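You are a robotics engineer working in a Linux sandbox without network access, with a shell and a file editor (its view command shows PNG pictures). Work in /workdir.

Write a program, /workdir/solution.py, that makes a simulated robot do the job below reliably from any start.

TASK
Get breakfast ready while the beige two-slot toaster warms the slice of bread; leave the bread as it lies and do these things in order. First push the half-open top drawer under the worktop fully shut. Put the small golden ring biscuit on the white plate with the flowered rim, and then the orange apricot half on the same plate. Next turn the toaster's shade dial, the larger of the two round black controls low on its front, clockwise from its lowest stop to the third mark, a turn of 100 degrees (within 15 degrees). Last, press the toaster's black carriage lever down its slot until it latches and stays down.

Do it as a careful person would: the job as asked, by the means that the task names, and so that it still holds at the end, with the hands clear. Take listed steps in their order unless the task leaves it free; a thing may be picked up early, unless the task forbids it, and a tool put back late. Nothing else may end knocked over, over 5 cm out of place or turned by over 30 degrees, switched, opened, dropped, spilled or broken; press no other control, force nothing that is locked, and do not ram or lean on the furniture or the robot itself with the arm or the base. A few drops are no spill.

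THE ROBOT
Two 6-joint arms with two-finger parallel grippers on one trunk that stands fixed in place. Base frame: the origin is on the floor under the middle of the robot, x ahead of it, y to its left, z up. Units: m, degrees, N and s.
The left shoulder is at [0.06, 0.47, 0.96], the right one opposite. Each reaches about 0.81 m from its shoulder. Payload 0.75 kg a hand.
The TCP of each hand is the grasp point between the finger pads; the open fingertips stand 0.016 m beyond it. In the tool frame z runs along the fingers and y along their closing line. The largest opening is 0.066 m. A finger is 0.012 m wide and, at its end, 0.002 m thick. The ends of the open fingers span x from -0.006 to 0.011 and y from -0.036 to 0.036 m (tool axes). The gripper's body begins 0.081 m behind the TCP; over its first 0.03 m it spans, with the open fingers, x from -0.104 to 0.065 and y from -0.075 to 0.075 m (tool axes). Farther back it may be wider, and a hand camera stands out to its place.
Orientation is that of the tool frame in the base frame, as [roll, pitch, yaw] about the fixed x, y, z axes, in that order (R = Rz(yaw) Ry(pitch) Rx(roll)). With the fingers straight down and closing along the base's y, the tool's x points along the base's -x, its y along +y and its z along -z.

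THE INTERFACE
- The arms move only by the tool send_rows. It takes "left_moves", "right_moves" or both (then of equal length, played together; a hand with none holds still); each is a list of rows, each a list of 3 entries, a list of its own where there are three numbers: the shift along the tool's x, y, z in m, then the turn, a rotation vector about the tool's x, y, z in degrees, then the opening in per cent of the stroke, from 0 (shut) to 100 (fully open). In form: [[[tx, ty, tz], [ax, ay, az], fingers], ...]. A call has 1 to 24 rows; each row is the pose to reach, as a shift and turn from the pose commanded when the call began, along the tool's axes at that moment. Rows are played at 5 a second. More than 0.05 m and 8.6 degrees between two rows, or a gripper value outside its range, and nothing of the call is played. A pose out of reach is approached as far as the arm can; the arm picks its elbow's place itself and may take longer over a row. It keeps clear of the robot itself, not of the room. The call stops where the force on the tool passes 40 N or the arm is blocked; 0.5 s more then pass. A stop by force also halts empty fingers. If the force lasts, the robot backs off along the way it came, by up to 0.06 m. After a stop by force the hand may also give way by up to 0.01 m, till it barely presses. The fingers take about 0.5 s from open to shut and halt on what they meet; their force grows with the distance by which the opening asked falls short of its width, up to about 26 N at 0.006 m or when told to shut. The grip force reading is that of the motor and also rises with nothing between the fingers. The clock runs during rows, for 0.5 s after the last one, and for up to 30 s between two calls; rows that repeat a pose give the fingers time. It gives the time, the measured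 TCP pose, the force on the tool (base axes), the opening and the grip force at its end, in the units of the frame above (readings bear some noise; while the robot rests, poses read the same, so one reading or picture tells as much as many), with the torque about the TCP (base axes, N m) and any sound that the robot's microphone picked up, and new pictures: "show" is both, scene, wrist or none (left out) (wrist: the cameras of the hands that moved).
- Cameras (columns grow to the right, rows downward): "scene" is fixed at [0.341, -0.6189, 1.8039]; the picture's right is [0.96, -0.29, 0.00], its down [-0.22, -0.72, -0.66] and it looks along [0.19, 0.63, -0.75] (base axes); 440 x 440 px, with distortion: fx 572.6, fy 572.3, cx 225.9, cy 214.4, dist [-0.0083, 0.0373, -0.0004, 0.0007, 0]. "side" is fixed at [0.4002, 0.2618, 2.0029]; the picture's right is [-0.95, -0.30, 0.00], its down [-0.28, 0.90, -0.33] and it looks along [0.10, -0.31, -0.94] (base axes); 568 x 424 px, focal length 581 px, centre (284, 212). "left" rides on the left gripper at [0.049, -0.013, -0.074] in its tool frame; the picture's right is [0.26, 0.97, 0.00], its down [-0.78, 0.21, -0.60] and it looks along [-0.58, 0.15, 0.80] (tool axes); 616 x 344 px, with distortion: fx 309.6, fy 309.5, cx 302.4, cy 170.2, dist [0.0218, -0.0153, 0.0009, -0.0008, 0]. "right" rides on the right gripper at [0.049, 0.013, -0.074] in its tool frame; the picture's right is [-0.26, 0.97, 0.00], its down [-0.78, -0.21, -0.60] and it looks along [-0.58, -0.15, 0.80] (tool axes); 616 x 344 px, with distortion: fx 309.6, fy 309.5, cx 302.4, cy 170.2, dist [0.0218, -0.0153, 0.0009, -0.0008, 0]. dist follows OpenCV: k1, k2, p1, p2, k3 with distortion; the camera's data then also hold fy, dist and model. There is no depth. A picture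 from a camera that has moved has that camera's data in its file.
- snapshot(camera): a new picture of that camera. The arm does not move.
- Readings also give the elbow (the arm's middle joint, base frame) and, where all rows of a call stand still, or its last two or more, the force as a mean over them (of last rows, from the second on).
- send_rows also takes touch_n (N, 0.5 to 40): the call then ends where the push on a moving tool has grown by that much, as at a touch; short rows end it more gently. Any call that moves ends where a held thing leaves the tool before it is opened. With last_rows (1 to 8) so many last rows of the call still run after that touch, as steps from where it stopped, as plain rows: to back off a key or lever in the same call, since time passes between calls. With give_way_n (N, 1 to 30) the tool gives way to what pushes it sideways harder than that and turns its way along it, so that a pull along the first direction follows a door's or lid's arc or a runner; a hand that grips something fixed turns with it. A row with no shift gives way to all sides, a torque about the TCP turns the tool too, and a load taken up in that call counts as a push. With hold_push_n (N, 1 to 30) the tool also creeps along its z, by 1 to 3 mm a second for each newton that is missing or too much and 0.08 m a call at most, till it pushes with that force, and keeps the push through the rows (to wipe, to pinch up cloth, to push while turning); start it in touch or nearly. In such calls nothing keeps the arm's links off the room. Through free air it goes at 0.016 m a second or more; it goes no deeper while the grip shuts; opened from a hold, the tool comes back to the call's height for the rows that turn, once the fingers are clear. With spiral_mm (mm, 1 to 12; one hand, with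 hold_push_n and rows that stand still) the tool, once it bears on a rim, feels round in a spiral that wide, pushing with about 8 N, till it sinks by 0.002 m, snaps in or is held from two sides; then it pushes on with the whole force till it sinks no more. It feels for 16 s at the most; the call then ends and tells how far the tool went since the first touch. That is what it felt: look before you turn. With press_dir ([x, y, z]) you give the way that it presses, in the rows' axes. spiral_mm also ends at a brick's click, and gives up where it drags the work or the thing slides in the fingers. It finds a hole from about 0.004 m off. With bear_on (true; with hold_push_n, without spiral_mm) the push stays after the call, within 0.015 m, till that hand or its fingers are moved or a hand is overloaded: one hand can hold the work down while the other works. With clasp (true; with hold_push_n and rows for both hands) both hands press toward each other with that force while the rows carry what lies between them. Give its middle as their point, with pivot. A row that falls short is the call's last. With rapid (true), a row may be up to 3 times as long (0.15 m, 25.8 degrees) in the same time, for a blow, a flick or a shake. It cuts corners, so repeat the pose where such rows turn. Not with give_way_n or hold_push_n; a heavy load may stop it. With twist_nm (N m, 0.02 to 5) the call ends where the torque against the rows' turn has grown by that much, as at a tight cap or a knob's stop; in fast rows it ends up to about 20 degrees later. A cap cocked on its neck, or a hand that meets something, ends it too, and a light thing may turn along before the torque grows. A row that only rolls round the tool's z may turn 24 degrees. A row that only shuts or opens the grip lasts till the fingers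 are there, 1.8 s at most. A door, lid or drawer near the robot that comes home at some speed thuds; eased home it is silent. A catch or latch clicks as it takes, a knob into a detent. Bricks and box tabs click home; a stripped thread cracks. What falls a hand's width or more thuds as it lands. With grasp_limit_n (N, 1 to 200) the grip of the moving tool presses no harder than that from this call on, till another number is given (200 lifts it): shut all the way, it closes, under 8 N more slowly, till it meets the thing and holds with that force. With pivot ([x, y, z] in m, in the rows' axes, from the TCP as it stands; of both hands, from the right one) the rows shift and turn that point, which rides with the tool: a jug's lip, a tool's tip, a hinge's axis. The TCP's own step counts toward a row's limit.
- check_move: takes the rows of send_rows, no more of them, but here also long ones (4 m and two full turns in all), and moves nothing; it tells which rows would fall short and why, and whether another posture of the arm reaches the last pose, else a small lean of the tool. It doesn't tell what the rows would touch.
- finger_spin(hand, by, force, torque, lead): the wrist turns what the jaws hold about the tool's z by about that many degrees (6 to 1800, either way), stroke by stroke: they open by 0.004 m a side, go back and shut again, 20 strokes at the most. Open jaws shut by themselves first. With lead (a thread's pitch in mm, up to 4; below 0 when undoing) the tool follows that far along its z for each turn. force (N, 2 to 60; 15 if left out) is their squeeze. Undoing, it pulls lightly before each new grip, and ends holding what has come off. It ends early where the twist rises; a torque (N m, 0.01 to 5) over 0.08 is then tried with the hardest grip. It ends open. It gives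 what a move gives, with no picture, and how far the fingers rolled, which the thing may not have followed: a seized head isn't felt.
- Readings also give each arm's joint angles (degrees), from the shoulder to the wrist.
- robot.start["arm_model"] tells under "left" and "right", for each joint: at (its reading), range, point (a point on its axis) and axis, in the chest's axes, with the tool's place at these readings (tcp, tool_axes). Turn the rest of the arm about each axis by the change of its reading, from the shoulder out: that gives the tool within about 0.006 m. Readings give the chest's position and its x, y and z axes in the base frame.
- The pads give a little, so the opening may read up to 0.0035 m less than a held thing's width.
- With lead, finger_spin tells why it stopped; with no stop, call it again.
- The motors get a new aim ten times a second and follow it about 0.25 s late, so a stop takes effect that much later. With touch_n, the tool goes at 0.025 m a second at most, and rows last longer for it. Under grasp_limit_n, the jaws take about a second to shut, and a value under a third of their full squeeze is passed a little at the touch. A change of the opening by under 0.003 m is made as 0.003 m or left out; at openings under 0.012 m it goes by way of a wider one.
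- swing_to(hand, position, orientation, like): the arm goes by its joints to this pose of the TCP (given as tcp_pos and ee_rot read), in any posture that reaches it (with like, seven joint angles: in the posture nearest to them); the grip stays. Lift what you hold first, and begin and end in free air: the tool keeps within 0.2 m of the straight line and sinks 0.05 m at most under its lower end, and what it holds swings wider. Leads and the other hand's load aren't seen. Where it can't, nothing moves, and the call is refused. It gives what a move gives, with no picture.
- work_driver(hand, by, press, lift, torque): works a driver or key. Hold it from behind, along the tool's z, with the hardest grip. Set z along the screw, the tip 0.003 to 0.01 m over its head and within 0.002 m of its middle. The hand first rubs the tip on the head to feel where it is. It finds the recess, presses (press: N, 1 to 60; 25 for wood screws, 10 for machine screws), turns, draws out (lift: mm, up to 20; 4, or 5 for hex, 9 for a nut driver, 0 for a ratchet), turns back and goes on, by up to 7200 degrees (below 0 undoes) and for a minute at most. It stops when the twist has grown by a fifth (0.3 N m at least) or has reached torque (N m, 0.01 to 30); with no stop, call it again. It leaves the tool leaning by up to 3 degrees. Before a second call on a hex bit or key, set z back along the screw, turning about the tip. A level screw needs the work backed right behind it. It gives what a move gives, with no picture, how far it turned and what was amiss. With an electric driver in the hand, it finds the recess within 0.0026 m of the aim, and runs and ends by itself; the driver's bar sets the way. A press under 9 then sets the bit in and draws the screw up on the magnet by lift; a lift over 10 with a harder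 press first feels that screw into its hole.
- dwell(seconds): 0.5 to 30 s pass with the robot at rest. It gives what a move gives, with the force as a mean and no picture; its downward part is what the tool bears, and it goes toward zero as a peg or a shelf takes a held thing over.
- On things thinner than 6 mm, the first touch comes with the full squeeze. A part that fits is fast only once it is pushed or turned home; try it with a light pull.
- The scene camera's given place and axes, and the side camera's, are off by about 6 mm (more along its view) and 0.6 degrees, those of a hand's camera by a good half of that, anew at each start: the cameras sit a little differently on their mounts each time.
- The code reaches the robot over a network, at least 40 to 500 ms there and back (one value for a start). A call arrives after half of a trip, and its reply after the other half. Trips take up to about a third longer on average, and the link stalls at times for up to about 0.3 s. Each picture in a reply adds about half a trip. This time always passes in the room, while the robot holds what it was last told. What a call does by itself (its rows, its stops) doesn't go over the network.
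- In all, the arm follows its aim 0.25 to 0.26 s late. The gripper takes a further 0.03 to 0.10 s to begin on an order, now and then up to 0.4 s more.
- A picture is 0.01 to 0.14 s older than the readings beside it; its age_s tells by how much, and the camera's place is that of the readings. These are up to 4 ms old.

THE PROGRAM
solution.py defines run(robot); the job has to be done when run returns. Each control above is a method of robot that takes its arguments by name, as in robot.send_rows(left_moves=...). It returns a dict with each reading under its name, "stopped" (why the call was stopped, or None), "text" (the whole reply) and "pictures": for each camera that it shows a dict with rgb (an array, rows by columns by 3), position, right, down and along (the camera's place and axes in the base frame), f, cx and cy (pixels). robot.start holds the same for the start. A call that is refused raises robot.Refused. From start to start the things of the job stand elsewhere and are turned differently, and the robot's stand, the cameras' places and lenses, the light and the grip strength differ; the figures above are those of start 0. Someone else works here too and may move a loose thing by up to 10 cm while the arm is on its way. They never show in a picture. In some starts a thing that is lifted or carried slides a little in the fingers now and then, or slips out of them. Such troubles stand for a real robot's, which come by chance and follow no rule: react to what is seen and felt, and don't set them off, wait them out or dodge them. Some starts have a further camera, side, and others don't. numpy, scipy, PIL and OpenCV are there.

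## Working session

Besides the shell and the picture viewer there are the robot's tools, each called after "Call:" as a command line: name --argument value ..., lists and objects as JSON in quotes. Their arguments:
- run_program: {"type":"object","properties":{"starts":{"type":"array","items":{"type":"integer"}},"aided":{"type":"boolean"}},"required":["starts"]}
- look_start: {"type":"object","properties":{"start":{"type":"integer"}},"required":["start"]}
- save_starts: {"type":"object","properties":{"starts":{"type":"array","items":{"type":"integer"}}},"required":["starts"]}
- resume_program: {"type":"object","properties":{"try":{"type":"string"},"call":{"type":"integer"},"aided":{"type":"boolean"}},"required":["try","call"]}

Start 0 reads:
time: 0.0
left_tcp_pos: [0.3007, 0.4706, 1.1582]
left_ee_rot: [-180.0, -0.3, -179.9]
left_force: [0.5, 0.3, -0.3]
left_torque: [-0.05, 0.0, -0.01]
left_gripper_width: 0.0659
left_finger_force: 0.0
left_joint angles: [-0.2, -19.2, 0.0, 90.8, 0.0, 108.8, -0.1]
left_elbow: [0.017, 0.47, 1.2631]
right_tcp_pos: [0.3006, -0.4701, 1.1578]
right_ee_rot: [179.9, -0.4, -179.8]
right_force: [0.7, 0.3, 0.6]
right_torque: [0.02, 0.06, 0.02]
right_gripper_width: 0.0659
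right_finger_force: 0.1
right_joint angles: [0.0, -19.2, 0.0, 90.8, 0.1, 108.9, -0.3]
right_elbow: [0.018, -0.4702, 1.2632]
chest position: [-0.0, -0.0, 0.96]
chest axes: [[1.0, 0.0, 0.0], [0.0, 1.0, 0.0], [0.0, 0.0, 1.0]]
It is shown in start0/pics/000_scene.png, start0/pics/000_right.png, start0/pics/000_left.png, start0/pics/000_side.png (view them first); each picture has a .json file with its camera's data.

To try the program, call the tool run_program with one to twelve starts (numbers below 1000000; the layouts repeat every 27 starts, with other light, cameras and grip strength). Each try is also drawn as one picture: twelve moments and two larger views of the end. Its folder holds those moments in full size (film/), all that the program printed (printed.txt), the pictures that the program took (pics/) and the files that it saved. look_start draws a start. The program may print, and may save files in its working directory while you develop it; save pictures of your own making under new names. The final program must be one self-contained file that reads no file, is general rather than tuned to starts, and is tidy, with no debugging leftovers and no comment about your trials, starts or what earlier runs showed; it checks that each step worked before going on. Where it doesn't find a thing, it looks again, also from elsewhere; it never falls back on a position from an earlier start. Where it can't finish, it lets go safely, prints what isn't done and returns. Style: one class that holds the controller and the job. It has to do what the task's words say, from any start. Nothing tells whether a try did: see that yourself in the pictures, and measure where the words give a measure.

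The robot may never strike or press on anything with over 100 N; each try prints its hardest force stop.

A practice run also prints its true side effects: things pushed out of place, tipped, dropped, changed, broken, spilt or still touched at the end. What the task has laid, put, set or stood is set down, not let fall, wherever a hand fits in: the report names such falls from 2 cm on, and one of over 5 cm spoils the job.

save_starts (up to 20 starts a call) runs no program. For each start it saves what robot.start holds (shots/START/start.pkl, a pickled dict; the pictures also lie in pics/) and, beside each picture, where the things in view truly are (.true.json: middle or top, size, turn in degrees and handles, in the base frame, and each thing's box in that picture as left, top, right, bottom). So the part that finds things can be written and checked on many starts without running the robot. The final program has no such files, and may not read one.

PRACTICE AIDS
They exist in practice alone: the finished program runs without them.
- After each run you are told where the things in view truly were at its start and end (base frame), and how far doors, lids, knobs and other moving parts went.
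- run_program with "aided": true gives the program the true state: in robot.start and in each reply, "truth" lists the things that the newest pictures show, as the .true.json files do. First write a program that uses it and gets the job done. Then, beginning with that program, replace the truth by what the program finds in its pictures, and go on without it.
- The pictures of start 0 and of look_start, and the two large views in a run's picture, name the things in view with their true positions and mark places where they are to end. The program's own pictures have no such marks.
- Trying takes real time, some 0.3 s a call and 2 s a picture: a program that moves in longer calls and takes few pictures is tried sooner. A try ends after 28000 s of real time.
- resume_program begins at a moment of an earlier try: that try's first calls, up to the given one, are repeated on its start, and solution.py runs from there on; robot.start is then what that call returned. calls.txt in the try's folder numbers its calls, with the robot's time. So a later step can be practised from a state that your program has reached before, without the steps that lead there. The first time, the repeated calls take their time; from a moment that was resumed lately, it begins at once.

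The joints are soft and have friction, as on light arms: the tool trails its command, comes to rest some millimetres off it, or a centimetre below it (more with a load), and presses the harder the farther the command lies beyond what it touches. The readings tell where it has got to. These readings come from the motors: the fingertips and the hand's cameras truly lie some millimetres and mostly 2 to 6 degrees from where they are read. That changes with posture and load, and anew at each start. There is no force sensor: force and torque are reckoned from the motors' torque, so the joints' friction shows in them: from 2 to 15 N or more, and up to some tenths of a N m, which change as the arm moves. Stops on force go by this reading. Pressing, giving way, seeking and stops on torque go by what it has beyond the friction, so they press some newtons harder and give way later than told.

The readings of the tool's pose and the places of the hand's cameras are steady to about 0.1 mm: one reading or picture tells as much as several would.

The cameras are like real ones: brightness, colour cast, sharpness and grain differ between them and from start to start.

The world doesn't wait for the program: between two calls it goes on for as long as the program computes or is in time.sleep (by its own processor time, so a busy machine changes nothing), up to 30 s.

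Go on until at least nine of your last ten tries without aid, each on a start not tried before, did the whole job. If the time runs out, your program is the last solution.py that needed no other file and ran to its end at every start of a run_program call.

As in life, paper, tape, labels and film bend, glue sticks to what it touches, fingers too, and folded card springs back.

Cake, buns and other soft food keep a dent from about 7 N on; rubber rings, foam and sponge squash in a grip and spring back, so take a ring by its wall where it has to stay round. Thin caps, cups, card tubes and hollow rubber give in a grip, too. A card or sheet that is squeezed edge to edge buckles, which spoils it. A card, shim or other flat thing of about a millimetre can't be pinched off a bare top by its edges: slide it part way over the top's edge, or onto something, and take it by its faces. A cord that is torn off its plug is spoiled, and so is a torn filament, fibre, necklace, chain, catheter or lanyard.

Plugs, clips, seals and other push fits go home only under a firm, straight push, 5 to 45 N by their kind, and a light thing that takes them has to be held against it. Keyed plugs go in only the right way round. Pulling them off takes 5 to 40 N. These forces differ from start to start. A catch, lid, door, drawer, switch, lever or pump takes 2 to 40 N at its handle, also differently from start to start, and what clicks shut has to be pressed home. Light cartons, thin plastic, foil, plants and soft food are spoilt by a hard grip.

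```bash
cd /workdir; ls -laR . | head -50; for f in start0/pics/*.json; do echo $f; cat $f; echo; done; nproc; free -g; python3 -c "import cv2, scipy, numpy; print(cv2.__version__, scipy.__version__, numpy.__version__)"; pip list 2>/dev/null
```

```text
.:
total 16
drwxr-xr-x  4 agent agent 4096 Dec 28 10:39 .
drwxr-xr-x 22 root  root  4096 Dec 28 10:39 ..
drwxr-xr-x  2 agent agent 4096 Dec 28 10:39 pics
drwxr-xr-x  3 agent agent 4096 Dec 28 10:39 start0

./pics:
total 8
drwxr-xr-x 2 agent agent 4096 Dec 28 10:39 .
drwxr-xr-x 4 agent agent 4096 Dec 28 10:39 ..

./start0:
total 12
drwxr-xr-x 3 agent agent 4096 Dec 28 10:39 .
drwxr-xr-x 4 agent agent 4096 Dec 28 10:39 ..
drwxr-xr-x 2 agent agent 4096 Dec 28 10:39 pics

./start0/pics:
total 1312
drwxr-xr-x 2 agent agent   4096 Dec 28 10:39 .
drwxr-xr-x 3 agent agent   4096 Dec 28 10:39 ..
-rw-r--r-- 1 agent agent    275 Jan  1  1970 000_left.json
-rw-r--r-- 1 agent agent 308156 Jan  1  1970 000_left.png
-rw-r--r-- 1 agent agent    278 Jan  1  1970 000_right.json
-rw-r--r-- 1 agent agent 322753 Jan  1  1970 000_right.png
-rw-r--r-- 1 agent agent    276 Jan  1  1970 000_scene.json
-rw-r--r-- 1 agent agent 303867 Jan  1  1970 000_scene.png
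-rw-r--r-- 1 agent agent    197 Jan  1  1970 000_side.json
-rw-r--r-- 1 agent agent 374708 Jan  1  1970 000_side.png
start0/pics/000_left.json
{"position": [0.2527, 0.458, 1.232], "right": [-0.2564, 0.9666, 0.0021], "down": [0.7796, 0.2056, 0.5916], "along": [0.5714, 0.1532, -0.8063], "f": 309.6, "cx": 302.4, "cy": 170.2, "fy": 309.5, "dist": [0.0218, -0.0153, 0.0009, -0.0008, 0], "model": "radial", "age_s": 0.039}
start0/pics/000_right.json
{"position": [0.2519, -0.4575, 1.2326], "right": [0.2534, 0.9674, -0.0007], "down": [0.7814, -0.2042, 0.5897], "along": [0.5703, -0.15, -0.8077], "f": 309.6, "cx": 302.4, "cy": 170.2, "fy": 309.5, "dist": [0.0218, -0.0153, 0.0009, -0.0008, 0], "model": "radial", "age_s": 0.046}
start0/pics/000_scene.json
{"position": [0.341, -0.6189, 1.8039], "right": [0.9574, -0.2886, 0.0], "down": [-0.2163, -0.7177, -0.6619], "along": [0.191, 0.6337, -0.7496], "f": 572.6, "cx": 225.9, "cy": 214.4, "fy": 572.3, "dist": [-0.0083, 0.0373, -0.0004, 0.0007, 0], "model": "radial", "age_s": 0.017}
start0/pics/000_side.json
{"position": [0.4002, 0.2618, 2.0029], "right": [-0.9536, -0.301, 0.0], "down": [-0.2841, 0.9002, -0.3301], "along": [0.0993, -0.3147, -0.944], "f": 581.0, "cx": 284.0, "cy": 212.0, "age_s": 0.029}
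2
               total        used        free      shared  buff/cache   available
Mem:               3           0           3           0           0           3
Swap:              0           0           0
4.12.0 1.16.1 2.3.5
```

View /workdir/start0/pics/000_scene.png

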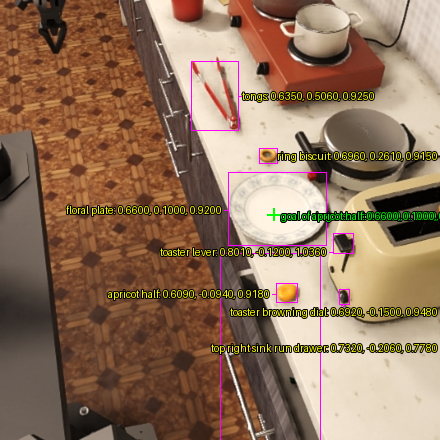

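View /workdir/start0/pics/000_right.png

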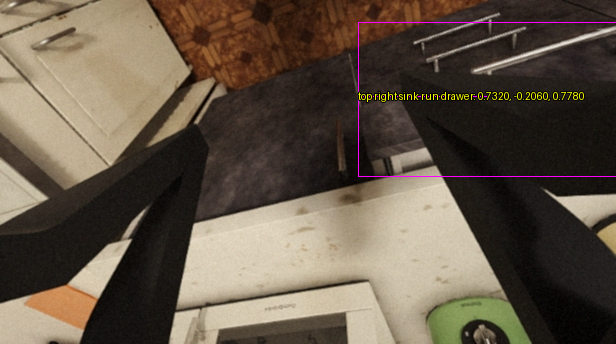

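View /workdir/start0/pics/000_left.png

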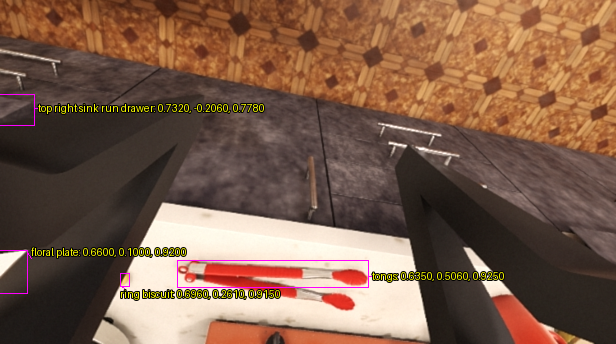

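View /workdir/start0/pics/000_side.png

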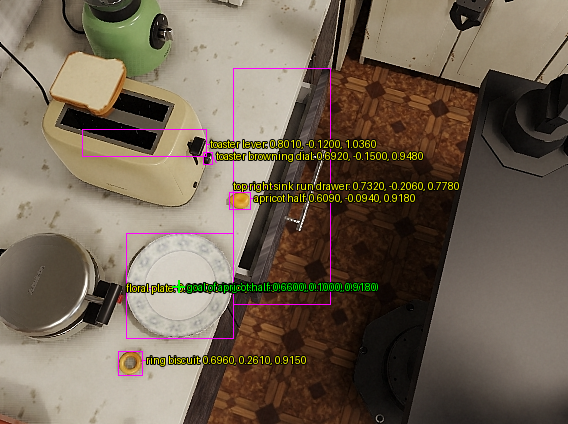

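Call:
save_starts --starts '[0,1,2,3,4,5,6,7,8,9,10,11,12,13,14,15,16,17,18,19]'

```text
shots/0: start.pkl, pics/000_scene.true.json, pics/000_right.true.json, pics/000_left.true.json, pics/000_side.true.json
shots/1: start.pkl, pics/000_scene.true.json, pics/000_right.true.json, pics/000_left.true.json, pics/000_side.true.json
shots/2: start.pkl, pics/000_scene.true.json, pics/000_right.true.json, pics/000_left.true.json, pics/000_side.true.json
shots/3: start.pkl, pics/000_scene.true.json, pics/000_right.true.json, pics/000_left.true.json, pics/000_side.true.json
shots/4: start.pkl, pics/000_scene.true.json, pics/000_right.true.json, pics/000_left.true.json, pics/000_side.true.json
shots/5: start.pkl, pics/000_scene.true.json, pics/000_right.true.json, pics/000_left.true.json, pics/000_side.true.json
shots/6: start.pkl, pics/000_scene.true.json, pics/000_right.true.json, pics/000_left.true.json, pics/000_side.true.json
shots/7: start.pkl, pics/000_scene.true.json, pics/000_right.true.json, pics/000_left.true.json, pics/000_side.true.json
shots/8: start.pkl, pics/000_scene.true.json, pics/000_right.true.json, pics/000_left.true.json, pics/000_side.true.json
shots/9: start.pkl, pics/000_scene.true.json, pics/000_right.true.json, pics/000_left.true.json, pics/000_side.true.json
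shots/10: start.pkl, pics/000_scene.true.json, pics/000_right.true.json, pics/000_left.true.json, pics/000_side.true.json
shots/11: start.pkl, pics/000_scene.true.json, pics/000_right.true.json, pics/000_left.true.json, pics/000_side.true.json
shots/12: start.pkl, pics/000_scene.true.json, pics/000_right.true.json, pics/000_left.true.json, pics/000_side.true.json
shots/13: start.pkl, pics/000_scene.true.json, pics/000_right.true.json, pics/000_left.true.json, pics/000_side.true.json
shots/14: start.pkl, pics/000_scene.true.json, pics/000_right.true.json, pics/000_left.true.json, pics/000_side.true.json
shots/15: start.pkl, pics/000_scene.true.json, pics/000_right.true.json, pics/000_left.true.json, pics/000_side.true.json
shots/16: start.pkl, pics/000_scene.true.json, pics/000_right.true.json, pics/000_left.true.json, pics/000_side.true.json
shots/17: start.pkl, pics/000_scene.true.json, pics/000_right.true.json, pics/000_left.true.json, pics/000_side.true.json
shots/18: start.pkl, pics/000_scene.true.json, pics/000_right.true.json, pics/000_left.true.json, pics/000_side.true.json
shots/19: start.pkl, pics/000_scene.true.json, pics/000_right.true.json, pics/000_left.true.json, pics/000_side.true.json
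```

Call:
save_starts --starts '[20,21,22,23,24,25,26,27,28,29,30,31,32,33,34,35,36,37,38,39]'

```text
shots/20: start.pkl, pics/000_scene.true.json, pics/000_right.true.json, pics/000_left.true.json, pics/000_side.true.json
shots/21: start.pkl, pics/000_scene.true.json, pics/000_right.true.json, pics/000_left.true.json, pics/000_side.true.json
shots/22: start.pkl, pics/000_scene.true.json, pics/000_right.true.json, pics/000_left.true.json, pics/000_side.true.json
shots/23: start.pkl, pics/000_scene.true.json, pics/000_right.true.json, pics/000_left.true.json, pics/000_side.true.json
shots/24: start.pkl, pics/000_scene.true.json, pics/000_right.true.json, pics/000_left.true.json, pics/000_side.true.json
shots/25: start.pkl, pics/000_scene.true.json, pics/000_right.true.json, pics/000_left.true.json, pics/000_side.true.json
shots/26: start.pkl, pics/000_scene.true.json, pics/000_right.true.json, pics/000_left.true.json, pics/000_side.true.json
shots/27: start.pkl, pics/000_scene.true.json, pics/000_right.true.json, pics/000_left.true.json, pics/000_side.true.json
shots/28: start.pkl, pics/000_scene.true.json, pics/000_right.true.json, pics/000_left.true.json, pics/000_side.true.json
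shots/29: start.pkl, pics/000_scene.true.json, pics/000_right.true.json, pics/000_left.true.json, pics/000_side.true.json
shots/30: start.pkl, pics/000_scene.true.json, pics/000_right.true.json, pics/000_left.true.json, pics/000_side.true.json
shots/31: start.pkl, pics/000_scene.true.json, pics/000_right.true.json, pics/000_left.true.json, pics/000_side.true.json
shots/32: start.pkl, pics/000_scene.true.json, pics/000_right.true.json, pics/000_left.true.json, pics/000_side.true.json
shots/33: start.pkl, pics/000_scene.true.json, pics/000_right.true.json, pics/000_left.true.json, pics/000_side.true.json
shots/34: start.pkl, pics/000_scene.true.json, pics/000_right.true.json, pics/000_left.true.json, pics/000_side.true.json
shots/35: start.pkl, pics/000_scene.true.json, pics/000_right.true.json, pics/000_left.true.json, pics/000_side.true.json
shots/36: start.pkl, pics/000_scene.true.json, pics/000_right.true.json, pics/000_left.true.json, pics/000_side.true.json
shots/37: start.pkl, pics/000_scene.true.json, pics/000_right.true.json, pics/000_left.true.json, pics/000_side.true.json
shots/38: start.pkl, pics/000_scene.true.json, pics/000_right.true.json, pics/000_left.true.json, pics/000_side.true.json
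shots/39: start.pkl, pics/000_scene.true.json, pics/000_right.true.json, pics/000_left.true.json, pics/000_side.true.json
```

```bash
cd /workdir; ls shots/0 shots/0/pics; cat shots/0/pics/000_scene.true.json; echo; cat shots/0/pics/000_side.true.json; echo; python3 -c "
import pickle
d=pickle.load(open('shots/0/start.pkl','rb'))
for k,v in d.items():
    if k=='pictures':
        for c,p in v.items():
            print(c,{a:(b if a!='rgb' else b.shape) for a,b in p.items()})
    else: print(k,repr(v))
"
```

```text
shots/0:
pics
start.pkl

shots/0/pics:
000_left.json
000_left.png
000_left.true.json
000_right.json
000_right.png
000_right.true.json
000_scene.json
000_scene.png
000_scene.true.json
000_side.json
000_side.png
000_side.true.json
{"time_s": 0.0, "things": [{"name": "top right sink run drawer", "centre": [0.732, -0.206, 0.778], "handles": [[0.487, -0.206, 0.796]], "moves": "slides", "axis": [-1.0, 0.0, 0.0], "now": 0.09, "shut_open": [0.0, 0.475], "box": [220, 253, 320, 441]}, {"name": "ring biscuit", "centre": [0.696, 0.261, 0.915], "size": [0.039, 0.045, 0.011], "yaw": -159.0, "tilt": 0, "foot_top_z": [0.91, 0.921], "box": [259, 148, 277, 163]}, {"name": "floral plate", "centre": [0.66, 0.1, 0.92], "size": [0.2, 0.2, 0.021], "yaw": 90.0, "tilt": 0, "foot_top_z": [0.91, 0.931], "box": [228, 172, 326, 245]}, {"name": "apricot half", "centre": [0.609, -0.094, 0.918], "size": [0.041, 0.035, 0.017], "yaw": 25.0, "tilt": 0, "foot_top_z": [0.91, 0.927], "box": [276, 283, 297, 302]}, {"name": "toaster browning dial", "centre": [0.692, -0.15, 0.948], "handles": [[0.691, -0.15, 0.948]], "moves": "turns", "axis": [1.0, 0.0, 0.0], "pivot": [0.698, -0.15, 0.948], "now": 0.0, "shut_open": [0.0, 250.0], "box": [339, 289, 349, 304]}, {"name": "toaster lever", "centre": [0.801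, -0.12, 1.036], "handles": [[0.682, -0.12, 1.073]], "moves": "slides", "axis": [0.0, 0.0, -1.0], "now": -0.0, "shut_open": [0.0, 0.076], "box": [333, 233, 353, 253]}, {"name": "tongs", "centre": [0.635, 0.506, 0.925], "size": [0.269, 0.045, 0.03], "yaw": 90.0, "tilt": 0, "foot_top_z": [0.91, 0.94], "handles": [[0.65, 0.474, 0.925]], "box": [191, 61, 238, 130]}]}
{"time_s": 0.0, "things": [{"name": "top right sink run drawer", "centre": [0.732, -0.206, 0.778], "handles": [[0.487, -0.206, 0.796]], "moves": "slides", "axis": [-1.0, 0.0, 0.0], "now": 0.09, "shut_open": [0.0, 0.475], "box": [233, 68, 330, 304]}, {"name": "ring biscuit", "centre": [0.696, 0.261, 0.915], "size": [0.039, 0.045, 0.011], "yaw": -159.0, "tilt": 0, "foot_top_z": [0.91, 0.921], "box": [118, 351, 142, 375]}, {"name": "floral plate", "centre": [0.66, 0.1, 0.92], "size": [0.2, 0.2, 0.021], "yaw": 90.0, "tilt": 0, "foot_top_z": [0.91, 0.931], "box": [126, 233, 233, 338]}, {"name": "apricot half", "centre": [0.609, -0.094, 0.918], "size": [0.041, 0.035, 0.017], "yaw": 25.0, "tilt": 0, "foot_top_z": [0.91, 0.927], "box": [229, 192, 250, 209]}, {"name": "toaster browning dial", "centre": [0.692, -0.15, 0.948], "handles": [[0.691, -0.15, 0.948]], "moves": "turns", "axis": [1.0, 0.0, 0.0], "pivot": [0.698, -0.15, 0.948], "now": 0.0, "shut_open": [0.0, 250.0], "box": [203, 152, 212, 164]}, {"name": "toaster lever", "centre": [0.801, -0.12, 1.036], "handles": [[0.682, -0.12, 1.073]], "moves": "slides", "axis": [0.0, 0.0, -1.0], "now": -0.0, "shut_open": [0.0, 0.076], "box": [82, 129, 206, 156]}, {"name": "tongs", "centre": [0.635, 0.506, 0.925], "size": [0.269, 0.045, 0.03], "yaw": 90.0, "tilt": 0, "foot_top_z": [0.91, 0.94], "handles": [[0.65, 0.474, 0.925]]}]}
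stopped None
text 'time: 0.0\nleft_tcp_pos: [0.3007, 0.4706, 1.1582]\nleft_ee_rot: [-180.0, -0.3, -179.9]\nleft_force: [0.5, 0.3, -0.3]\nleft_torque: [-0.05, 0.0, -0.01]\nleft_gripper_width: 0.0659\nleft_finger_force: 0.0\nleft_joint angles: [-0.2, -19.2, 0.0, 90.8, 0.0, 108.8, -0.1]\nleft_elbow: [0.017, 0.47, 1.2631]\nright_tcp_pos: [0.3006, -0.4701, 1.1578]\nright_ee_rot: [179.9, -0.4, -179.8]\nright_force: [0.7, 0.3, 0.6]\nright_torque: [0.02, 0.06, 0.02]\nright_gripper_width: 0.0659\nright_finger_force: 0.1\nright_joint angles: [0.0, -19.2, 0.0, 90.8, 0.1, 108.9, -0.3]\nright_elbow: [0.018, -0.4702, 1.2632]\nchest position: [-0.0, -0.0, 0.96]\nchest axes: [[1.0, 0.0, 0.0], [0.0, 1.0, 0.0], [0.0, 0.0, 1.0]]'
time 0.0
left_tcp_pos [0.3007, 0.4706, 1.1582]
left_ee_rot [-180.0, -0.3, -179.9]
left_force [0.5, 0.3, -0.3]
left_torque [-0.05, 0.0, -0.01]
left_gripper_width 0.0659
left_finger_force 0.0
left_joint angles [-0.2, -19.2, 0.0, 90.8, 0.0, 108.8, -0.1]
left_elbow [0.017, 0.47, 1.2631]
right_tcp_pos [0.3006, -0.4701, 1.1578]
right_ee_rot [179.9, -0.4, -179.8]
right_force [0.7, 0.3, 0.6]
right_torque [0.02, 0.06, 0.02]
right_gripper_width 0.0659
right_finger_force 0.1
right_joint angles [0.0, -19.2, 0.0, 90.8, 0.1, 108.9, -0.3]
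right_elbow [0.018, -0.4702, 1.2632]
chest position [-0.0, -0.0, 0.96]
chest axes [[1.0, 0.0, 0.0], [0.0, 1.0, 0.0], [0.0, 0.0, 1.0]]
scene {'position': array([ 0.341 , -0.6189,  1.8039]), 'right': array([ 0.9574, -0.2886,  0.    ]), 'down': array([-0.2163, -0.7177, -0.6619]), 'along': array([ 0.191 ,  0.6337, -0.7496]), 'f': 572.6, 'cx': 225.9, 'cy': 214.4, 'fy': 572.3, 'dist': array([-0.0083,  0.0373, -0.0004,  0.0007,  0.    ]), 'model': 'radial', 'age_s': 0.017, 'rgb': (440, 440, 3)}
right {'position': array([ 0.2519, -0.4575,  1.2326]), 'right': array([ 2.534e-01,  9.674e-01, -7.000e-04]), 'down': array([ 0.7814, -0.2042,  0.5897]), 'along': array([ 0.5703, -0.15  , -0.8077]), 'f': 309.6, 'cx': 302.4, 'cy': 170.2, 'fy': 309.5, 'dist': array([ 0.0218, -0.0153,  0.0009, -0.0008,  0.    ]), 'model': 'radial', 'age_s': 0.046, 'rgb': (344, 616, 3)}
left {'position': array([0.2527, 0.458 , 1.232 ]), 'right': array([-0.2564,  0.9666,  0.0021]), 'down': array([0.7796, 0.2056, 0.5916]), 'along': array([ 0.5714,  0.1532, -0.8063]), 'f': 309.6, 'cx': 302.4, 'cy': 170.2, 'fy': 309.5, 'dist': array([ 0.0218, -0.0153,  0.0009, -0.0008,  0.    ]), 'model': 'radial', 'age_s': 0.039, 'rgb': (344, 616, 3)}
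side {'position': array([0.4002, 0.2618, 2.0029]), 'right': array([-0.9536, -0.301 ,  0.    ]), 'down': array([-0.2841,  0.9002, -0.3301]), 'along': array([ 0.0993, -0.3147, -0.944 ]), 'f': 581.0, 'cx': 284.0, 'cy': 212.0, 'age_s': 0.029, 'rgb': (424, 568, 3)}
arm_model {'left': {'at': [-0.15, -19.25, 0.0, 90.76, 0.0, 108.85, -0.13], 'range': [[-175.0, 175.0], [-104.0, 70.0], [0.0, 0.0], [2.0, 178.0], [-175.0, 175.0], [-105.0, 126.0], [-175.0, 175.0]], 'point': [[0.06, 0.47, -0.0481], [0.06, 0.47, 0.0], [0.06, 0.47, 0.0], [0.0173, 0.4699, 0.3029], [0.207, 0.4704, 0.3663], [0.3018, 0.4706, 0.398], [0.3012, 0.4706, 0.2933]], 'axis': [[0.0, 0.0, -1.0], [-0.0026, 1.0, 0.0], [0.0, 0.0, 0.0], [-0.0026, 1.0, 0.0], [-0.9484, -0.0025, -0.3171], [-0.0026, 1.0, 0.0], [0.0062, 0.0, 1.0]], 'slides': [False, False, False, False, False, False, False], 'tcp': [0.3007, 0.4706, 0.1983], 'tool_axes': [[-1.0, -0.0012, 0.0054], [-0.0012, 1.0, 0.0], [-0.0054, 0.0, -1.0]]}, 'right': {'at': [-0.05, -19.21, 0.0, 90.8, 0.07, 108.88, -0.27], 'range': [[-175.0, 175.0], [-104.0, 70.0], [0.0, 0.0], [2.0, 178.0], [-175.0, 175.0], [-105.0, 126.0], [-175.0, 175.0]], 'point': [[0.06, -0.47, -0.048], [0.06, -0.47, 0.0], [0.06, -0.47, 0.0], [0.0175, -0.47, 0.3029], [0.2073, -0.4701, 0.366], [0.3022, -0.4702, 0.3976], [0.3013, -0.4701, 0.2929]], 'axis': [[0.0, 0.0, 1.0], [0.0008, 1.0, 0.0], [0.0, 0.0, 0.0], [0.0008, 1.0, 0.0], [0.9489, -0.0008, 0.3157], [0.0004, 1.0, 0.0012], [-0.0084, 0.0012, -1.0]], 'slides': [False, False, False, False, False, False, False], 'tcp': [0.3006, -0.47, 0.1979], 'tool_axes': [[-1.0, -0.0035, 0.0076], [-0.0035, 1.0, 0.0012], [-0.0076, 0.0012, -1.0]]}}
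```

```bash
cd /workdir; mkdir -p dev; cat > dev/summ.py <<'E'
import json,glob,pickle
for s in range(40):
    T={}
    for f in glob.glob(f'shots/{s}/pics/*.true.json'):
        for t in json.load(open(f))['things']: T[t['name']]=t
    d=pickle.load(open(f'shots/{s}/start.pkl','rb'))
    print(s,list(d['pictures']),d['chest position'],d['left_tcp_pos'],d['right_tcp_pos'])
    for n,t in T.items():
        print('    ',n,{k:v for k,v in t.items() if k in('centre','handles','axis','now','size','yaw','pivot','foot_top_z','shut_open')})
E
python3 dev/summ.py | cut -c1-230 | head -130
```

```text
0 ['scene', 'right', 'left', 'side'] [-0.0, -0.0, 0.96] [0.3007, 0.4706, 1.1582] [0.3006, -0.4701, 1.1578]
     top right sink run drawer {'centre': [0.732, -0.206, 0.778], 'handles': [[0.487, -0.206, 0.796]], 'axis': [-1.0, 0.0, 0.0], 'now': 0.09, 'shut_open': [0.0, 0.475]}
     ring biscuit {'centre': [0.696, 0.261, 0.915], 'size': [0.039, 0.045, 0.011], 'yaw': -159.0, 'foot_top_z': [0.91, 0.921]}
     floral plate {'centre': [0.66, 0.1, 0.92], 'size': [0.2, 0.2, 0.021], 'yaw': 90.0, 'foot_top_z': [0.91, 0.931]}
     apricot half {'centre': [0.609, -0.094, 0.918], 'size': [0.041, 0.035, 0.017], 'yaw': 25.0, 'foot_top_z': [0.91, 0.927]}
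     toaster browning dial {'centre': [0.692, -0.15, 0.948], 'handles': [[0.691, -0.15, 0.948]], 'axis': [1.0, 0.0, 0.0], 'pivot': [0.698, -0.15, 0.948], 'now': 0.0, 'shut_open': [0.0, 250.0]}
     toaster lever {'centre': [0.801, -0.12, 1.036], 'handles': [[0.682, -0.12, 1.073]], 'axis': [0.0, 0.0, -1.0], 'now': -0.0, 'shut_open': [0.0, 0.076]}
     tongs {'centre': [0.635, 0.506, 0.925], 'size': [0.269, 0.045, 0.03], 'yaw': 90.0, 'foot_top_z': [0.91, 0.94], 'handles': [[0.65, 0.474, 0.925]]}
1 ['scene', 'right', 'left', 'side'] [-0.0001, -0.0, 0.9601] [0.3006, 0.4705, 1.1579] [0.3007, -0.4696, 1.1583]
     top right sink run drawer {'centre': [0.732, -0.256, 0.778], 'handles': [[0.487, -0.256, 0.796]], 'axis': [-1.0, 0.0, 0.0], 'now': 0.09, 'shut_open': [0.0, 0.475]}
     ring biscuit {'centre': [0.599, 0.232, 0.915], 'size': [0.039, 0.045, 0.011], 'yaw': -132.0, 'foot_top_z': [0.91, 0.921]}
     floral plate {'centre': [0.66, 0.05, 0.92], 'size': [0.2, 0.2, 0.021], 'yaw': 90.0, 'foot_top_z': [0.91, 0.931]}
     apricot half {'centre': [0.608, -0.163, 0.918], 'size': [0.041, 0.035, 0.017], 'yaw': 50.0, 'foot_top_z': [0.91, 0.927]}
     toaster browning dial {'centre': [0.692, -0.2, 0.948], 'handles': [[0.691, -0.2, 0.948]], 'axis': [1.0, 0.0, 0.0], 'pivot': [0.698, -0.2, 0.948], 'now': 0.0, 'shut_open': [0.0, 250.0]}
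     toaster lever {'centre': [0.801, -0.17, 1.036], 'handles': [[0.682, -0.17, 1.073]], 'axis': [0.0, 0.0, -1.0], 'now': -0.0, 'shut_open': [0.0, 0.076]}
     tongs {'centre': [0.635, 0.456, 0.925], 'size': [0.269, 0.045, 0.03], 'yaw': 90.0, 'foot_top_z': [0.91, 0.94], 'handles': [[0.65, 0.424, 0.925]]}
2 ['scene', 'right', 'left', 'side'] [0.0003, 0.0, 0.9599] [0.3002, 0.4702, 1.1583] [0.3003, -0.4699, 1.1585]
     top right sink run drawer {'centre': [0.732, -0.206, 0.778], 'handles': [[0.487, -0.206, 0.796]], 'axis': [-1.0, 0.0, 0.0], 'now': 0.09, 'shut_open': [0.0, 0.475]}
     ring biscuit {'centre': [0.722, 0.274, 0.915], 'size': [0.039, 0.045, 0.011], 'yaw': 103.0, 'foot_top_z': [0.91, 0.921]}
     floral plate {'centre': [0.66, 0.1, 0.92], 'size': [0.2, 0.2, 0.021], 'yaw': 90.0, 'foot_top_z': [0.91, 0.931]}
     apricot half {'centre': [0.627, -0.11, 0.918], 'size': [0.041, 0.035, 0.017], 'yaw': -158.0, 'foot_top_z': [0.91, 0.927]}
     toaster browning dial {'centre': [0.692, -0.15, 0.948], 'handles': [[0.691, -0.15, 0.948]], 'axis': [1.0, 0.0, 0.0], 'pivot': [0.698, -0.15, 0.948], 'now': 0.0, 'shut_open': [0.0, 250.0]}
     toaster lever {'centre': [0.801, -0.12, 1.036], 'handles': [[0.682, -0.12, 1.073]], 'axis': [0.0, 0.0, -1.0], 'now': -0.0, 'shut_open': [0.0, 0.076]}
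     tongs {'centre': [0.635, 0.506, 0.925], 'size': [0.269, 0.045, 0.03], 'yaw': 90.0, 'foot_top_z': [0.91, 0.94], 'handles': [[0.65, 0.474, 0.925]]}
3 ['scene', 'right', 'left', 'side'] [-0.0001, 0.0, 0.96] [0.3, 0.4697, 1.1581] [0.3005, -0.4706, 1.158]
     top right sink run drawer {'centre': [0.732, -0.206, 0.778], 'handles': [[0.487, -0.206, 0.796]], 'axis': [-1.0, 0.0, 0.0], 'now': 0.09, 'shut_open': [0.0, 0.475]}
     ring biscuit {'centre': [0.717, 0.297, 0.915], 'size': [0.039, 0.045, 0.011], 'yaw': -34.0, 'foot_top_z': [0.91, 0.921]}
     floral plate {'centre': [0.66, 0.1, 0.92], 'size': [0.2, 0.2, 0.021], 'yaw': 90.0, 'foot_top_z': [0.91, 0.931]}
     apricot half {'centre': [0.655, -0.129, 0.918], 'size': [0.041, 0.035, 0.017], 'yaw': 43.0, 'foot_top_z': [0.91, 0.927]}
     toaster browning dial {'centre': [0.692, -0.15, 0.948], 'handles': [[0.691, -0.15, 0.948]], 'axis': [1.0, 0.0, 0.0], 'pivot': [0.698, -0.15, 0.948], 'now': 0.0, 'shut_open': [0.0, 250.0]}
     toaster lever {'centre': [0.801, -0.12, 1.036], 'handles': [[0.682, -0.12, 1.073]], 'axis': [0.0, 0.0, -1.0], 'now': -0.0, 'shut_open': [0.0, 0.076]}
     tongs {'centre': [0.635, 0.506, 0.925], 'size': [0.269, 0.045, 0.03], 'yaw': 90.0, 'foot_top_z': [0.91, 0.94], 'handles': [[0.65, 0.474, 0.925]]}
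4 ['scene', 'right', 'left', 'side'] [-0.0, 0.0, 0.9598] [0.3006, 0.47, 1.1576] [0.3003, -0.4695, 1.1582]
     top right sink run drawer {'centre': [0.732, -0.206, 0.778], 'handles': [[0.487, -0.206, 0.796]], 'axis': [-1.0, 0.0, 0.0], 'now': 0.09, 'shut_open': [0.0, 0.475]}
     ring biscuit {'centre': [0.661, 0.305, 0.915], 'size': [0.039, 0.045, 0.011], 'yaw': -122.0, 'foot_top_z': [0.91, 0.921]}
     floral plate {'centre': [0.652, 0.108, 0.92], 'size': [0.2, 0.2, 0.021], 'yaw': -90.0, 'foot_top_z': [0.91, 0.931]}
     apricot half {'centre': [0.627, -0.14, 0.918], 'size': [0.041, 0.035, 0.017], 'yaw': 125.0, 'foot_top_z': [0.91, 0.927]}
     toaster browning dial {'centre': [0.692, -0.15, 0.948], 'handles': [[0.691, -0.15, 0.948]], 'axis': [1.0, 0.0, 0.0], 'pivot': [0.698, -0.15, 0.948], 'now': 0.0, 'shut_open': [0.0, 250.0]}
     toaster lever {'centre': [0.801, -0.12, 1.036], 'handles': [[0.682, -0.12, 1.073]], 'axis': [0.0, 0.0, -1.0], 'now': -0.0, 'shut_open': [0.0, 0.076]}
     tongs {'centre': [0.635, 0.506, 0.925], 'size': [0.269, 0.045, 0.03], 'yaw': 90.0, 'foot_top_z': [0.91, 0.94], 'handles': [[0.65, 0.474, 0.925]]}
5 ['scene', 'right', 'left', 'side'] [0.0001, 0.0, 0.96] [0.3004, 0.4703, 1.1581] [0.3005, -0.4707, 1.1585]
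     top right sink run drawer {'centre': [0.732, -0.206, 0.778], 'handles': [[0.487, -0.206, 0.796]], 'axis': [-1.0, 0.0, 0.0], 'now': 0.09, 'shut_open': [0.0, 0.475]}
     ring biscuit {'centre': [0.73, 0.248, 0.915], 'size': [0.039, 0.045, 0.011], 'yaw': -174.0, 'foot_top_z': [0.91, 0.921]}
     floral plate {'centre': [0.66, 0.1, 0.92], 'size': [0.2, 0.2, 0.021], 'yaw': 90.0, 'foot_top_z': [0.91, 0.931]}
     apricot half {'centre': [0.636, -0.072, 0.918], 'size': [0.041, 0.035, 0.017], 'yaw': -55.0, 'foot_top_z': [0.91, 0.927]}
     toaster browning dial {'centre': [0.692, -0.15, 0.948], 'handles': [[0.691, -0.15, 0.948]], 'axis': [1.0, 0.0, 0.0], 'pivot': [0.698, -0.15, 0.948], 'now': 0.0, 'shut_open': [0.0, 250.0]}
     toaster lever {'centre': [0.801, -0.12, 1.036], 'handles': [[0.682, -0.12, 1.073]], 'axis': [0.0, 0.0, -1.0], 'now': -0.0, 'shut_open': [0.0, 0.076]}
     tongs {'centre': [0.635, 0.506, 0.925], 'size': [0.269, 0.045, 0.03], 'yaw': 90.0, 'foot_top_z': [0.91, 0.94], 'handles': [[0.65, 0.474, 0.925]]}
6 ['scene', 'right', 'left', 'side'] [-0.0, 0.0001, 0.96] [0.3006, 0.4698, 1.1583] [0.3005, -0.4704, 1.158]
     top right sink run drawer {'centre': [0.732, -0.206, 0.778], 'handles': [[0.487, -0.206, 0.796]], 'axis': [-1.0, 0.0, 0.0], 'now': 0.09, 'shut_open': [0.0, 0.475]}
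     ring biscuit {'centre': [0.688, 0.323, 0.915], 'size': [0.039, 0.045, 0.011], 'yaw': 119.0, 'foot_top_z': [0.91, 0.921]}
     floral plate {'centre': [0.66, 0.1, 0.92], 'size': [0.2, 0.2, 0.021], 'yaw': 90.0, 'foot_top_z': [0.91, 0.931]}
     apricot half {'centre': [0.651, -0.134, 0.918], 'size': [0.041, 0.035, 0.017], 'yaw': 144.0, 'foot_top_z': [0.91, 0.927]}
     toaster browning dial {'centre': [0.692, -0.15, 0.948], 'handles': [[0.691, -0.15, 0.948]], 'axis': [1.0, 0.0, 0.0], 'pivot': [0.698, -0.15, 0.948], 'now': 0.0, 'shut_open': [0.0, 250.0]}
     toaster lever {'centre': [0.801, -0.12, 1.036], 'handles': [[0.682, -0.12, 1.073]], 'axis': [0.0, 0.0, -1.0], 'now': -0.0, 'shut_open': [0.0, 0.076]}
     tongs {'centre': [0.635, 0.506, 0.925], 'size': [0.269, 0.045, 0.03], 'yaw': 90.0, 'foot_top_z': [0.91, 0.94], 'handles': [[0.65, 0.474, 0.925]]}
7 ['scene', 'right', 'left', 'side'] [-0.0001, 0.0001, 0.9599] [0.3005, 0.4702, 1.1572] [0.3005, -0.47, 1.158]
     top right sink run drawer {'centre': [0.732, -0.206, 0.778], 'handles': [[0.487, -0.206, 0.796]], 'axis': [-1.0, 0.0, 0.0], 'now': 0.09, 'shut_open': [0.0, 0.475]}
     ring biscuit {'centre': [0.675, 0.249, 0.915], 'size': [0.039, 0.045, 0.011], 'yaw': 114.0, 'foot_top_z': [0.91, 0.921]}
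     floral plate {'centre': [0.66, 0.1, 0.92], 'size': [0.2, 0.2, 0.021], 'yaw': 90.0, 'foot_top_z': [0.91, 0.931]}
     apricot half {'centre': [0.614, -0.105, 0.918], 'size': [0.041, 0.035, 0.017], 'yaw': -175.0, 'foot_top_z': [0.91, 0.927]}
     toaster browning dial {'centre': [0.692, -0.15, 0.948], 'handles': [[0.691, -0.15, 0.948]], 'axis': [1.0, 0.0, 0.0], 'pivot': [0.698, -0.15, 0.948], 'now': 0.0, 'shut_open': [0.0, 250.0]}
     toaster lever {'centre': [0.801, -0.12, 1.036], 'handles': [[0.682, -0.12, 1.073]], 'axis': [0.0, 0.0, -1.0], 'now': -0.0, 'shut_open': [0.0, 0.076]}
     tongs {'centre': [0.635, 0.506, 0.925], 'size': [0.269, 0.045, 0.03], 'yaw': 90.0, 'foot_top_z': [0.91, 0.94], 'handles': [[0.65, 0.474, 0.925]]}
8 ['scene', 'right', 'left', 'side'] [0.0, 0.0, 0.9602] [0.3005, 0.4696, 1.1579] [0.3003, -0.4703, 1.1585]
     top right sink run drawer {'centre': [0.732, -0.256, 0.778], 'handles': [[0.487, -0.256, 0.796]], 'axis': [-1.0, 0.0, 0.0], 'now': 0.09, 'shut_open': [0.0, 0.475]}
     ring biscuit {'centre': [0.671, 0.229, 0.915], 'size': [0.039, 0.045, 0.011], 'yaw': 20.0, 'foot_top_z': [0.91, 0.921]}
     floral plate {'centre': [0.66, 0.05, 0.92], 'size': [0.2, 0.2, 0.021], 'yaw': 90.0, 'foot_top_z': [0.91, 0.931]}
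     apricot half {'centre': [0.612, -0.096, 0.918], 'size': [0.041, 0.035, 0.017], 'yaw': -159.0, 'foot_top_z': [0.91, 0.927]}
     toaster browning dial {'centre': [0.692, -0.2, 0.948], 'handles': [[0.691, -0.2, 0.948]], 'axis': [1.0, 0.0, 0.0], 'pivot': [0.698, -0.2, 0.948], 'now': 0.0, 'shut_open': [0.0, 250.0]}
     toaster lever {'centre': [0.801, -0.17, 1.036], 'handles': [[0.682, -0.17, 1.073]], 'axis': [0.0, 0.0, -1.0], 'now': -0.0, 'shut_open': [0.0, 0.076]}
     tongs {'centre': [0.635, 0.456, 0.925], 'size': [0.269, 0.045, 0.03], 'yaw': 90.0, 'foot_top_z': [0.91, 0.94], 'handles': [[0.65, 0.424, 0.925]]}
9 ['scene', 'right', 'left', 'side'] [0.0, 0.0001, 0.9599] [0.3005, 0.4702, 1.1583] [0.3003, -0.4702, 1.1582]
     top right sink run drawer {'centre': [0.732, -0.206, 0.778], 'handles': [[0.487, -0.206, 0.796]], 'axis': [-1.0, 0.0, 0.0], 'now': 0.09, 'shut_open': [0.0, 0.475]}
     ring biscuit {'centre': [0.601, 0.28, 0.915], 'size': [0.039, 0.045, 0.011], 'yaw': 114.0, 'foot_top_z': [0.91, 0.921]}
     floral plate {'centre': [0.66, 0.1, 0.92], 'size': [0.2, 0.2, 0.021], 'yaw': 90.0, 'foot_top_z': [0.91, 0.931]}
     apricot half {'centre': [0.599, -0.073, 0.918], 'size': [0.041, 0.035, 0.017], 'yaw': 55.0, 'foot_top_z': [0.91, 0.927]}
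     toaster browning dial {'centre': [0.692, -0.15, 0.948], 'handles': [[0.691, -0.15, 0.948]], 'axis': [1.0, 0.0, 0.0], 'pivot': [0.698, -0.15, 0.948], 'now': 0.0, 'shut_open': [0.0, 250.0]}
     toaster lever {'centre': [0.801, -0.12, 1.036], 'handles': [[0.682, -0.12, 1.073]], 'axis': [0.0, 0.0, -1.0], 'now': -0.0, 'shut_open': [0.0, 0.076]}
     tongs {'centre': [0.635, 0.506, 0.925], 'size': [0.269, 0.045, 0.03], 'yaw': 90.0, 'foot_top_z': [0.91, 0.94], 'handles': [[0.65, 0.474, 0.925]]}
10 ['scene', 'right', 'left', 'side'] [-0.0002, 0.0, 0.96] [0.3007, 0.4703, 1.1577] [0.3006, -0.4697, 1.1581]
     top right sink run drawer {'centre': [0.732, -0.206, 0.778], 'handles': [[0.487, -0.206, 0.796]], 'axis': [-1.0, 0.0, 0.0], 'now': 0.09, 'shut_open': [0.0, 0.475]}
     ring biscuit {'centre': [0.646, 0.279, 0.915], 'size': [0.039, 0.045, 0.011], 'yaw': -51.0, 'foot_top_z': [0.91, 0.921]}
     floral plate {'centre': [0.66, 0.1, 0.92], 'size': [0.2, 0.2, 0.021], 'yaw': 90.0, 'foot_top_z': [0.91, 0.931]}
     apricot half {'centre': [0.607, -0.154, 0.918], 'size': [0.041, 0.035, 0.017], 'yaw': 136.0, 'foot_top_z': [0.91, 0.927]}
     toaster browning dial {'centre': [0.692, -0.15, 0.948], 'handles': [[0.691, -0.15, 0.948]], 'axis': [1.0, 0.0, 0.0], 'pivot': [0.698, -0.15, 0.948], 'now': 0.0, 'shut_open': [0.0, 250.0]}
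     toaster lever {'centre': [0.801, -0.12, 1.036], 'handles': [[0.682, -0.12, 1.073]], 'axis': [0.0, 0.0, -1.0], 'now': -0.0, 'shut_open': [0.0, 0.076]}
     tongs {'centre': [0.635, 0.506, 0.925], 'size': [0.269, 0.045, 0.03], 'yaw': 90.0, 'foot_top_z': [0.91, 0.94], 'handles': [[0.65, 0.474, 0.925]]}
11 ['scene', 'right', 'left', 'side'] [-0.0, 0.0002, 0.9602] [0.3002, 0.47, 1.1578] [0.3002, -0.47, 1.1579]
     top right sink run drawer {'centre': [0.732, -0.206, 0.778], 'handles': [[0.487, -0.206, 0.796]], 'axis': [-1.0, 0.0, 0.0], 'now': 0.09, 'shut_open': [0.0, 0.475]}
     ring biscuit {'centre': [0.723, 0.308, 0.915], 'size': [0.039, 0.045, 0.011], 'yaw': 15.0, 'foot_top_z': [0.91, 0.921]}
     floral plate {'centre': [0.66, 0.1, 0.92], 'size': [0.2, 0.2, 0.021], 'yaw': 90.0, 'foot_top_z': [0.91, 0.931]}
     apricot half {'centre': [0.622, -0.087, 0.918], 'size': [0.041, 0.035, 0.017], 'yaw': -62.0, 'foot_top_z': [0.91, 0.927]}
     toaster browning dial {'centre': [0.692, -0.15, 0.948], 'handles': [[0.691, -0.15, 0.948]], 'axis': [1.0, 0.0, 0.0], 'pivot': [0.698, -0.15, 0.948], 'now': 0.0, 'shut_open': [0.0, 250.0]}
     toaster lever {'centre': [0.801, -0.12, 1.036], 'handles': [[0.682, -0.12, 1.073]], 'axis': [0.0, 0.0, -1.0], 'now': -0.0, 'shut_open': [0.0, 0.076]}
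     tongs {'centre': [0.635, 0.506, 0.925], 'size': [0.269, 0.045, 0.03], 'yaw': 90.0, 'foot_top_z': [0.91, 0.94], 'handles': [[0.65, 0.474, 0.925]]}
12 ['scene', 'right', 'left', 'side'] [0.0, 0.0001, 0.96] [0.3003, 0.4704, 1.1581] [0.3006, -0.4697, 1.1583]
     top right sink run drawer {'centre': [0.732, -0.206, 0.778], 'handles': [[0.487, -0.206, 0.796]], 'axis': [-1.0, 0.0, 0.0], 'now': 0.09, 'shut_open': [0.0, 0.475]}
     ring biscuit {'centre': [0.613, 0.279, 0.915], 'size': [0.039, 0.045, 0.011], 'yaw': 37.0, 'foot_top_z': [0.91, 0.921]}
     floral plate {'centre': [0.66, 0.1, 0.92], 'size': [0.2, 0.2, 0.021], 'yaw': 90.0, 'foot_top_z': [0.91, 0.931]}
     apricot half {'centre': [0.613, -0.124, 0.918], 'size': [0.041, 0.035, 0.017], 'yaw': 56.0, 'foot_top_z': [0.91, 0.927]}
     toaster browning dial {'centre': [0.692, -0.15, 0.948], 'handles': [[0.691, -0.15, 0.948]], 'axis': [1.0, 0.0, 0.0], 'pivot': [0.698, -0.15, 0.948], 'now': 0.0, 'shut_open': [0.0, 250.0]}
     toaster lever {'centre': [0.801, -0.12, 1.036], 'handles': [[0.682, -0.12, 1.073]], 'axis': [0.0, 0.0, -1.0], 'now': -0.0, 'shut_open': [0.0, 0.076]}
     tongs {'centre': [0.635, 0.506, 0.925], 'size': [0.269, 0.045, 0.03], 'yaw': 90.0, 'foot_top_z': [0.91, 0.94], 'handles': [[0.65, 0.474, 0.925]]}
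13 ['scene', 'right', 'left', 'side'] [-0.0001, -0.0001, 0.96] [0.3003, 0.47, 1.158] [0.3003, -0.4698, 1.1577]
     top right sink run drawer {'centre': [0.732, -0.206, 0.778], 'handles': [[0.487, -0.206, 0.796]], 'axis': [-1.0, 0.0, 0.0], 'now': 0.09, 'shut_open': [0.0, 0.475]}
     ring biscuit {'centre': [0.724, 0.292, 0.915], 'size': [0.039, 0.045, 0.011], 'yaw': 80.0, 'foot_top_z': [0.91, 0.921]}
     floral plate {'centre': [0.66, 0.1, 0.92], 'size': [0.2, 0.2, 0.021], 'yaw': 90.0, 'foot_top_z': [0.91, 0.931]}
     apricot half {'centre': [0.656, -0.108, 0.918], 'size': [0.041, 0.035, 0.017], 'yaw': 137.0, 'foot_top_z': [0.91, 0.927]}
     toaster browning dial {'centre': [0.692, -0.15, 0.948], 'handles': [[0.691, -0.15, 0.948]], 'axis': [1.0, 0.0, 0.0], 'pivot': [0.698, -0.15, 0.948], 'now': 0.0, 'shut_open': [0.0, 250.0]}
     toaster lever {'centre': [0.801, -0.12, 1.036], 'handles': [[0.682, -0.12, 1.073]], 'axis': [0.0, 0.0, -1.0], 'now': -0.0, 'shut_open': [0.0, 0.076]}
     tongs {'centre': [0.635, 0.506, 0.925], 'size': [0.269, 0.045, 0.03], 'yaw': 90.0, 'foot_top_z': [0.91, 0.94], 'handles': [[0.65, 0.474, 0.925]]}
14 ['scene', 'right', 'left', 'side'] [-0.0, -0.0001, 0.9599] [0.3007, 0.4701, 1.1582] [0.3012, -0.4694, 1.1579]
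     top right sink run drawer {'centre': [0.732, -0.206, 0.778], 'handles': [[0.487, -0.206, 0.796]], 'axis': [-1.0, 0.0, 0.0], 'now': 0.09, 'shut_open': [0.0, 0.475]}
     ring biscuit {'centre': [0.606, 0.32, 0.915], 'size': [0.039, 0.045, 0.011], 'yaw': 127.0, 'foot_top_z': [0.91, 0.921]}
     floral plate {'centre': [0.66, 0.1, 0.92], 'size': [0.2, 0.2, 0.021], 'yaw': 90.0, 'foot_top_z': [0.91, 0.931]}
     apricot half {'centre': [0.602, -0.093, 0.918], 'size': [0.041, 0.035, 0.017], 'yaw': 31.0, 'foot_top_z': [0.91, 0.927]}
     toaster browning dial {'centre': [0.692, -0.15, 0.948], 'handles': [[0.691, -0.15, 0.948]], 'axis': [1.0, 0.0, 0.0], 'pivot': [0.698, -0.15, 0.948], 'now': 0.0, 'shut_open': [0.0, 250.0]}
     toaster lever {'centre': [0.801, -0.12, 1.036], 'handles': [[0.682, -0.12, 1.073]], 'axis': [0.0, 0.0, -1.0], 'now': -0.0, 'shut_open': [0.0, 0.076]}
     tongs {'centre': [0.635, 0.506, 0.925], 'size': [0.269, 0.045, 0.03], 'yaw': 90.0, 'foot_top_z': [0.91, 0.94], 'handles': [[0.65, 0.474, 0.925]]}
15 ['scene', 'right', 'left', 'side'] [0.0001, -0.0002, 0.9599] [0.3005, 0.4701, 1.1582] [0.3004, -0.47, 1.158]
     top right sink run drawer {'centre': [0.732, -0.206, 0.778], 'handles': [[0.487, -0.206, 0.796]], 'axis': [-1.0, 0.0, 0.0], 'now': 0.09, 'shut_open': [0.0, 0.475]}
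     ring biscuit {'centre': [0.635, 0.269, 0.915], 'size': [0.039, 0.045, 0.011], 'yaw': 160.0, 'foot_top_z': [0.91, 0.921]}
     floral plate {'centre': [0.66, 0.1, 0.92], 'size': [0.2, 0.2, 0.021], 'yaw': 90.0, 'foot_top_z': [0.91, 0.931]}
     apricot half {'centre': [0.613, -0.057, 0.918], 'size': [0.041, 0.035, 0.017], 'yaw': -93.0, 'foot_top_z': [0.91, 0.927]}
     toaster browning dial {'centre': [0.692, -0.15, 0.948], 'handles': [[0.691, -0.15, 0.948]], 'axis': [1.0, 0.0, 0.0], 'pivot': [0.698, -0.15, 0.948], 'now': 0.0, 'shut_open': [0.0, 250.0]}
     toaster lever {'centre': [0.801, -0.12, 1.036], 'handles': [[0.682, -0.12, 1.073]], 'axis': [0.0, 0.0, -1.0], 'now': -0.0, 'shut_open': [0.0, 0.076]}
     tongs {'centre': [0.635, 0.506, 0.925], 'size': [0.269, 0.045, 0.03], 'yaw': 90.0, 'foot_top_z': [0.91, 0.94], 'handles': [[0.65, 0.474, 0.925]]}
16 ['scene', 'right', 'left', 'side'] [-0.0001, -0.0001, 0.96] [0.3003, 0.4699, 1.158] [0.3005, -0.4701, 1.158]
     top right sink run drawer {'centre': [0.732, -0.206, 0.778], 'handles': [[0.487, -0.206, 0.796]], 'axis': [-1.0, 0.0, 0.0], 'now': 0.09, 'shut_open': [0.0, 0.475]}Traceback (most recent call last):
  File "/workdir/dev/summ.py", line 9, in <module>
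    print('    ',n,{k:v for k,v in t.items() if k in('centre','handles','axis','now','size','yaw','pivot','foot_top_z','shut_open')})
    ~~~~~^^^^^^^^^^^^^^^^^^^^^^^^^^^^^^^^^^^^^^^^^^^^^^^^^^^^^^^^^^^^^^^^^^^^^^^^^^^^^^^^^^^^^^^^^^^^^^^^^^^^^^^^^^^^^^^^^^^^^^^^^^^^
BrokenPipeError: [Errno 32] Broken pipe
```

```bash
cd /workdir; cat > dev/mont.py <<'E'
import pickle,sys,numpy as np,cv2
def mont(ims,cols,name):
    h=max(i.shape[0] for i in ims);w=max(i.shape[1] for i in ims)
    rows=(len(ims)+cols-1)//cols
    M=np.zeros((rows*h,cols*w,3),np.uint8)
    for k,i in enumerate(ims):
        M[(k//cols)*h:(k//cols)*h+i.shape[0],(k%cols)*w:(k%cols)*w+i.shape[1]]=i
    cv2.imwrite(name,M[...,::-1])
if __name__=='__main__':
  for cam in ['scene','side']:
    for b in range(3):
        ims=[]
        for s in range(b*9,b*9+9):
            d=pickle.load(open(f'shots/{s}/start.pkl','rb'))
            if cam in d['pictures']:
                i=d['pictures'][cam]['rgb'].copy()
                cv2.putText(i,str(s),(5,25),0,0.9,(0,255,0),2)
                ims.append(i)
        mont(ims,3,f'dev/m_{cam}_{b}.png')
E
python3 dev/mont.py
```

```text
(no output)
```

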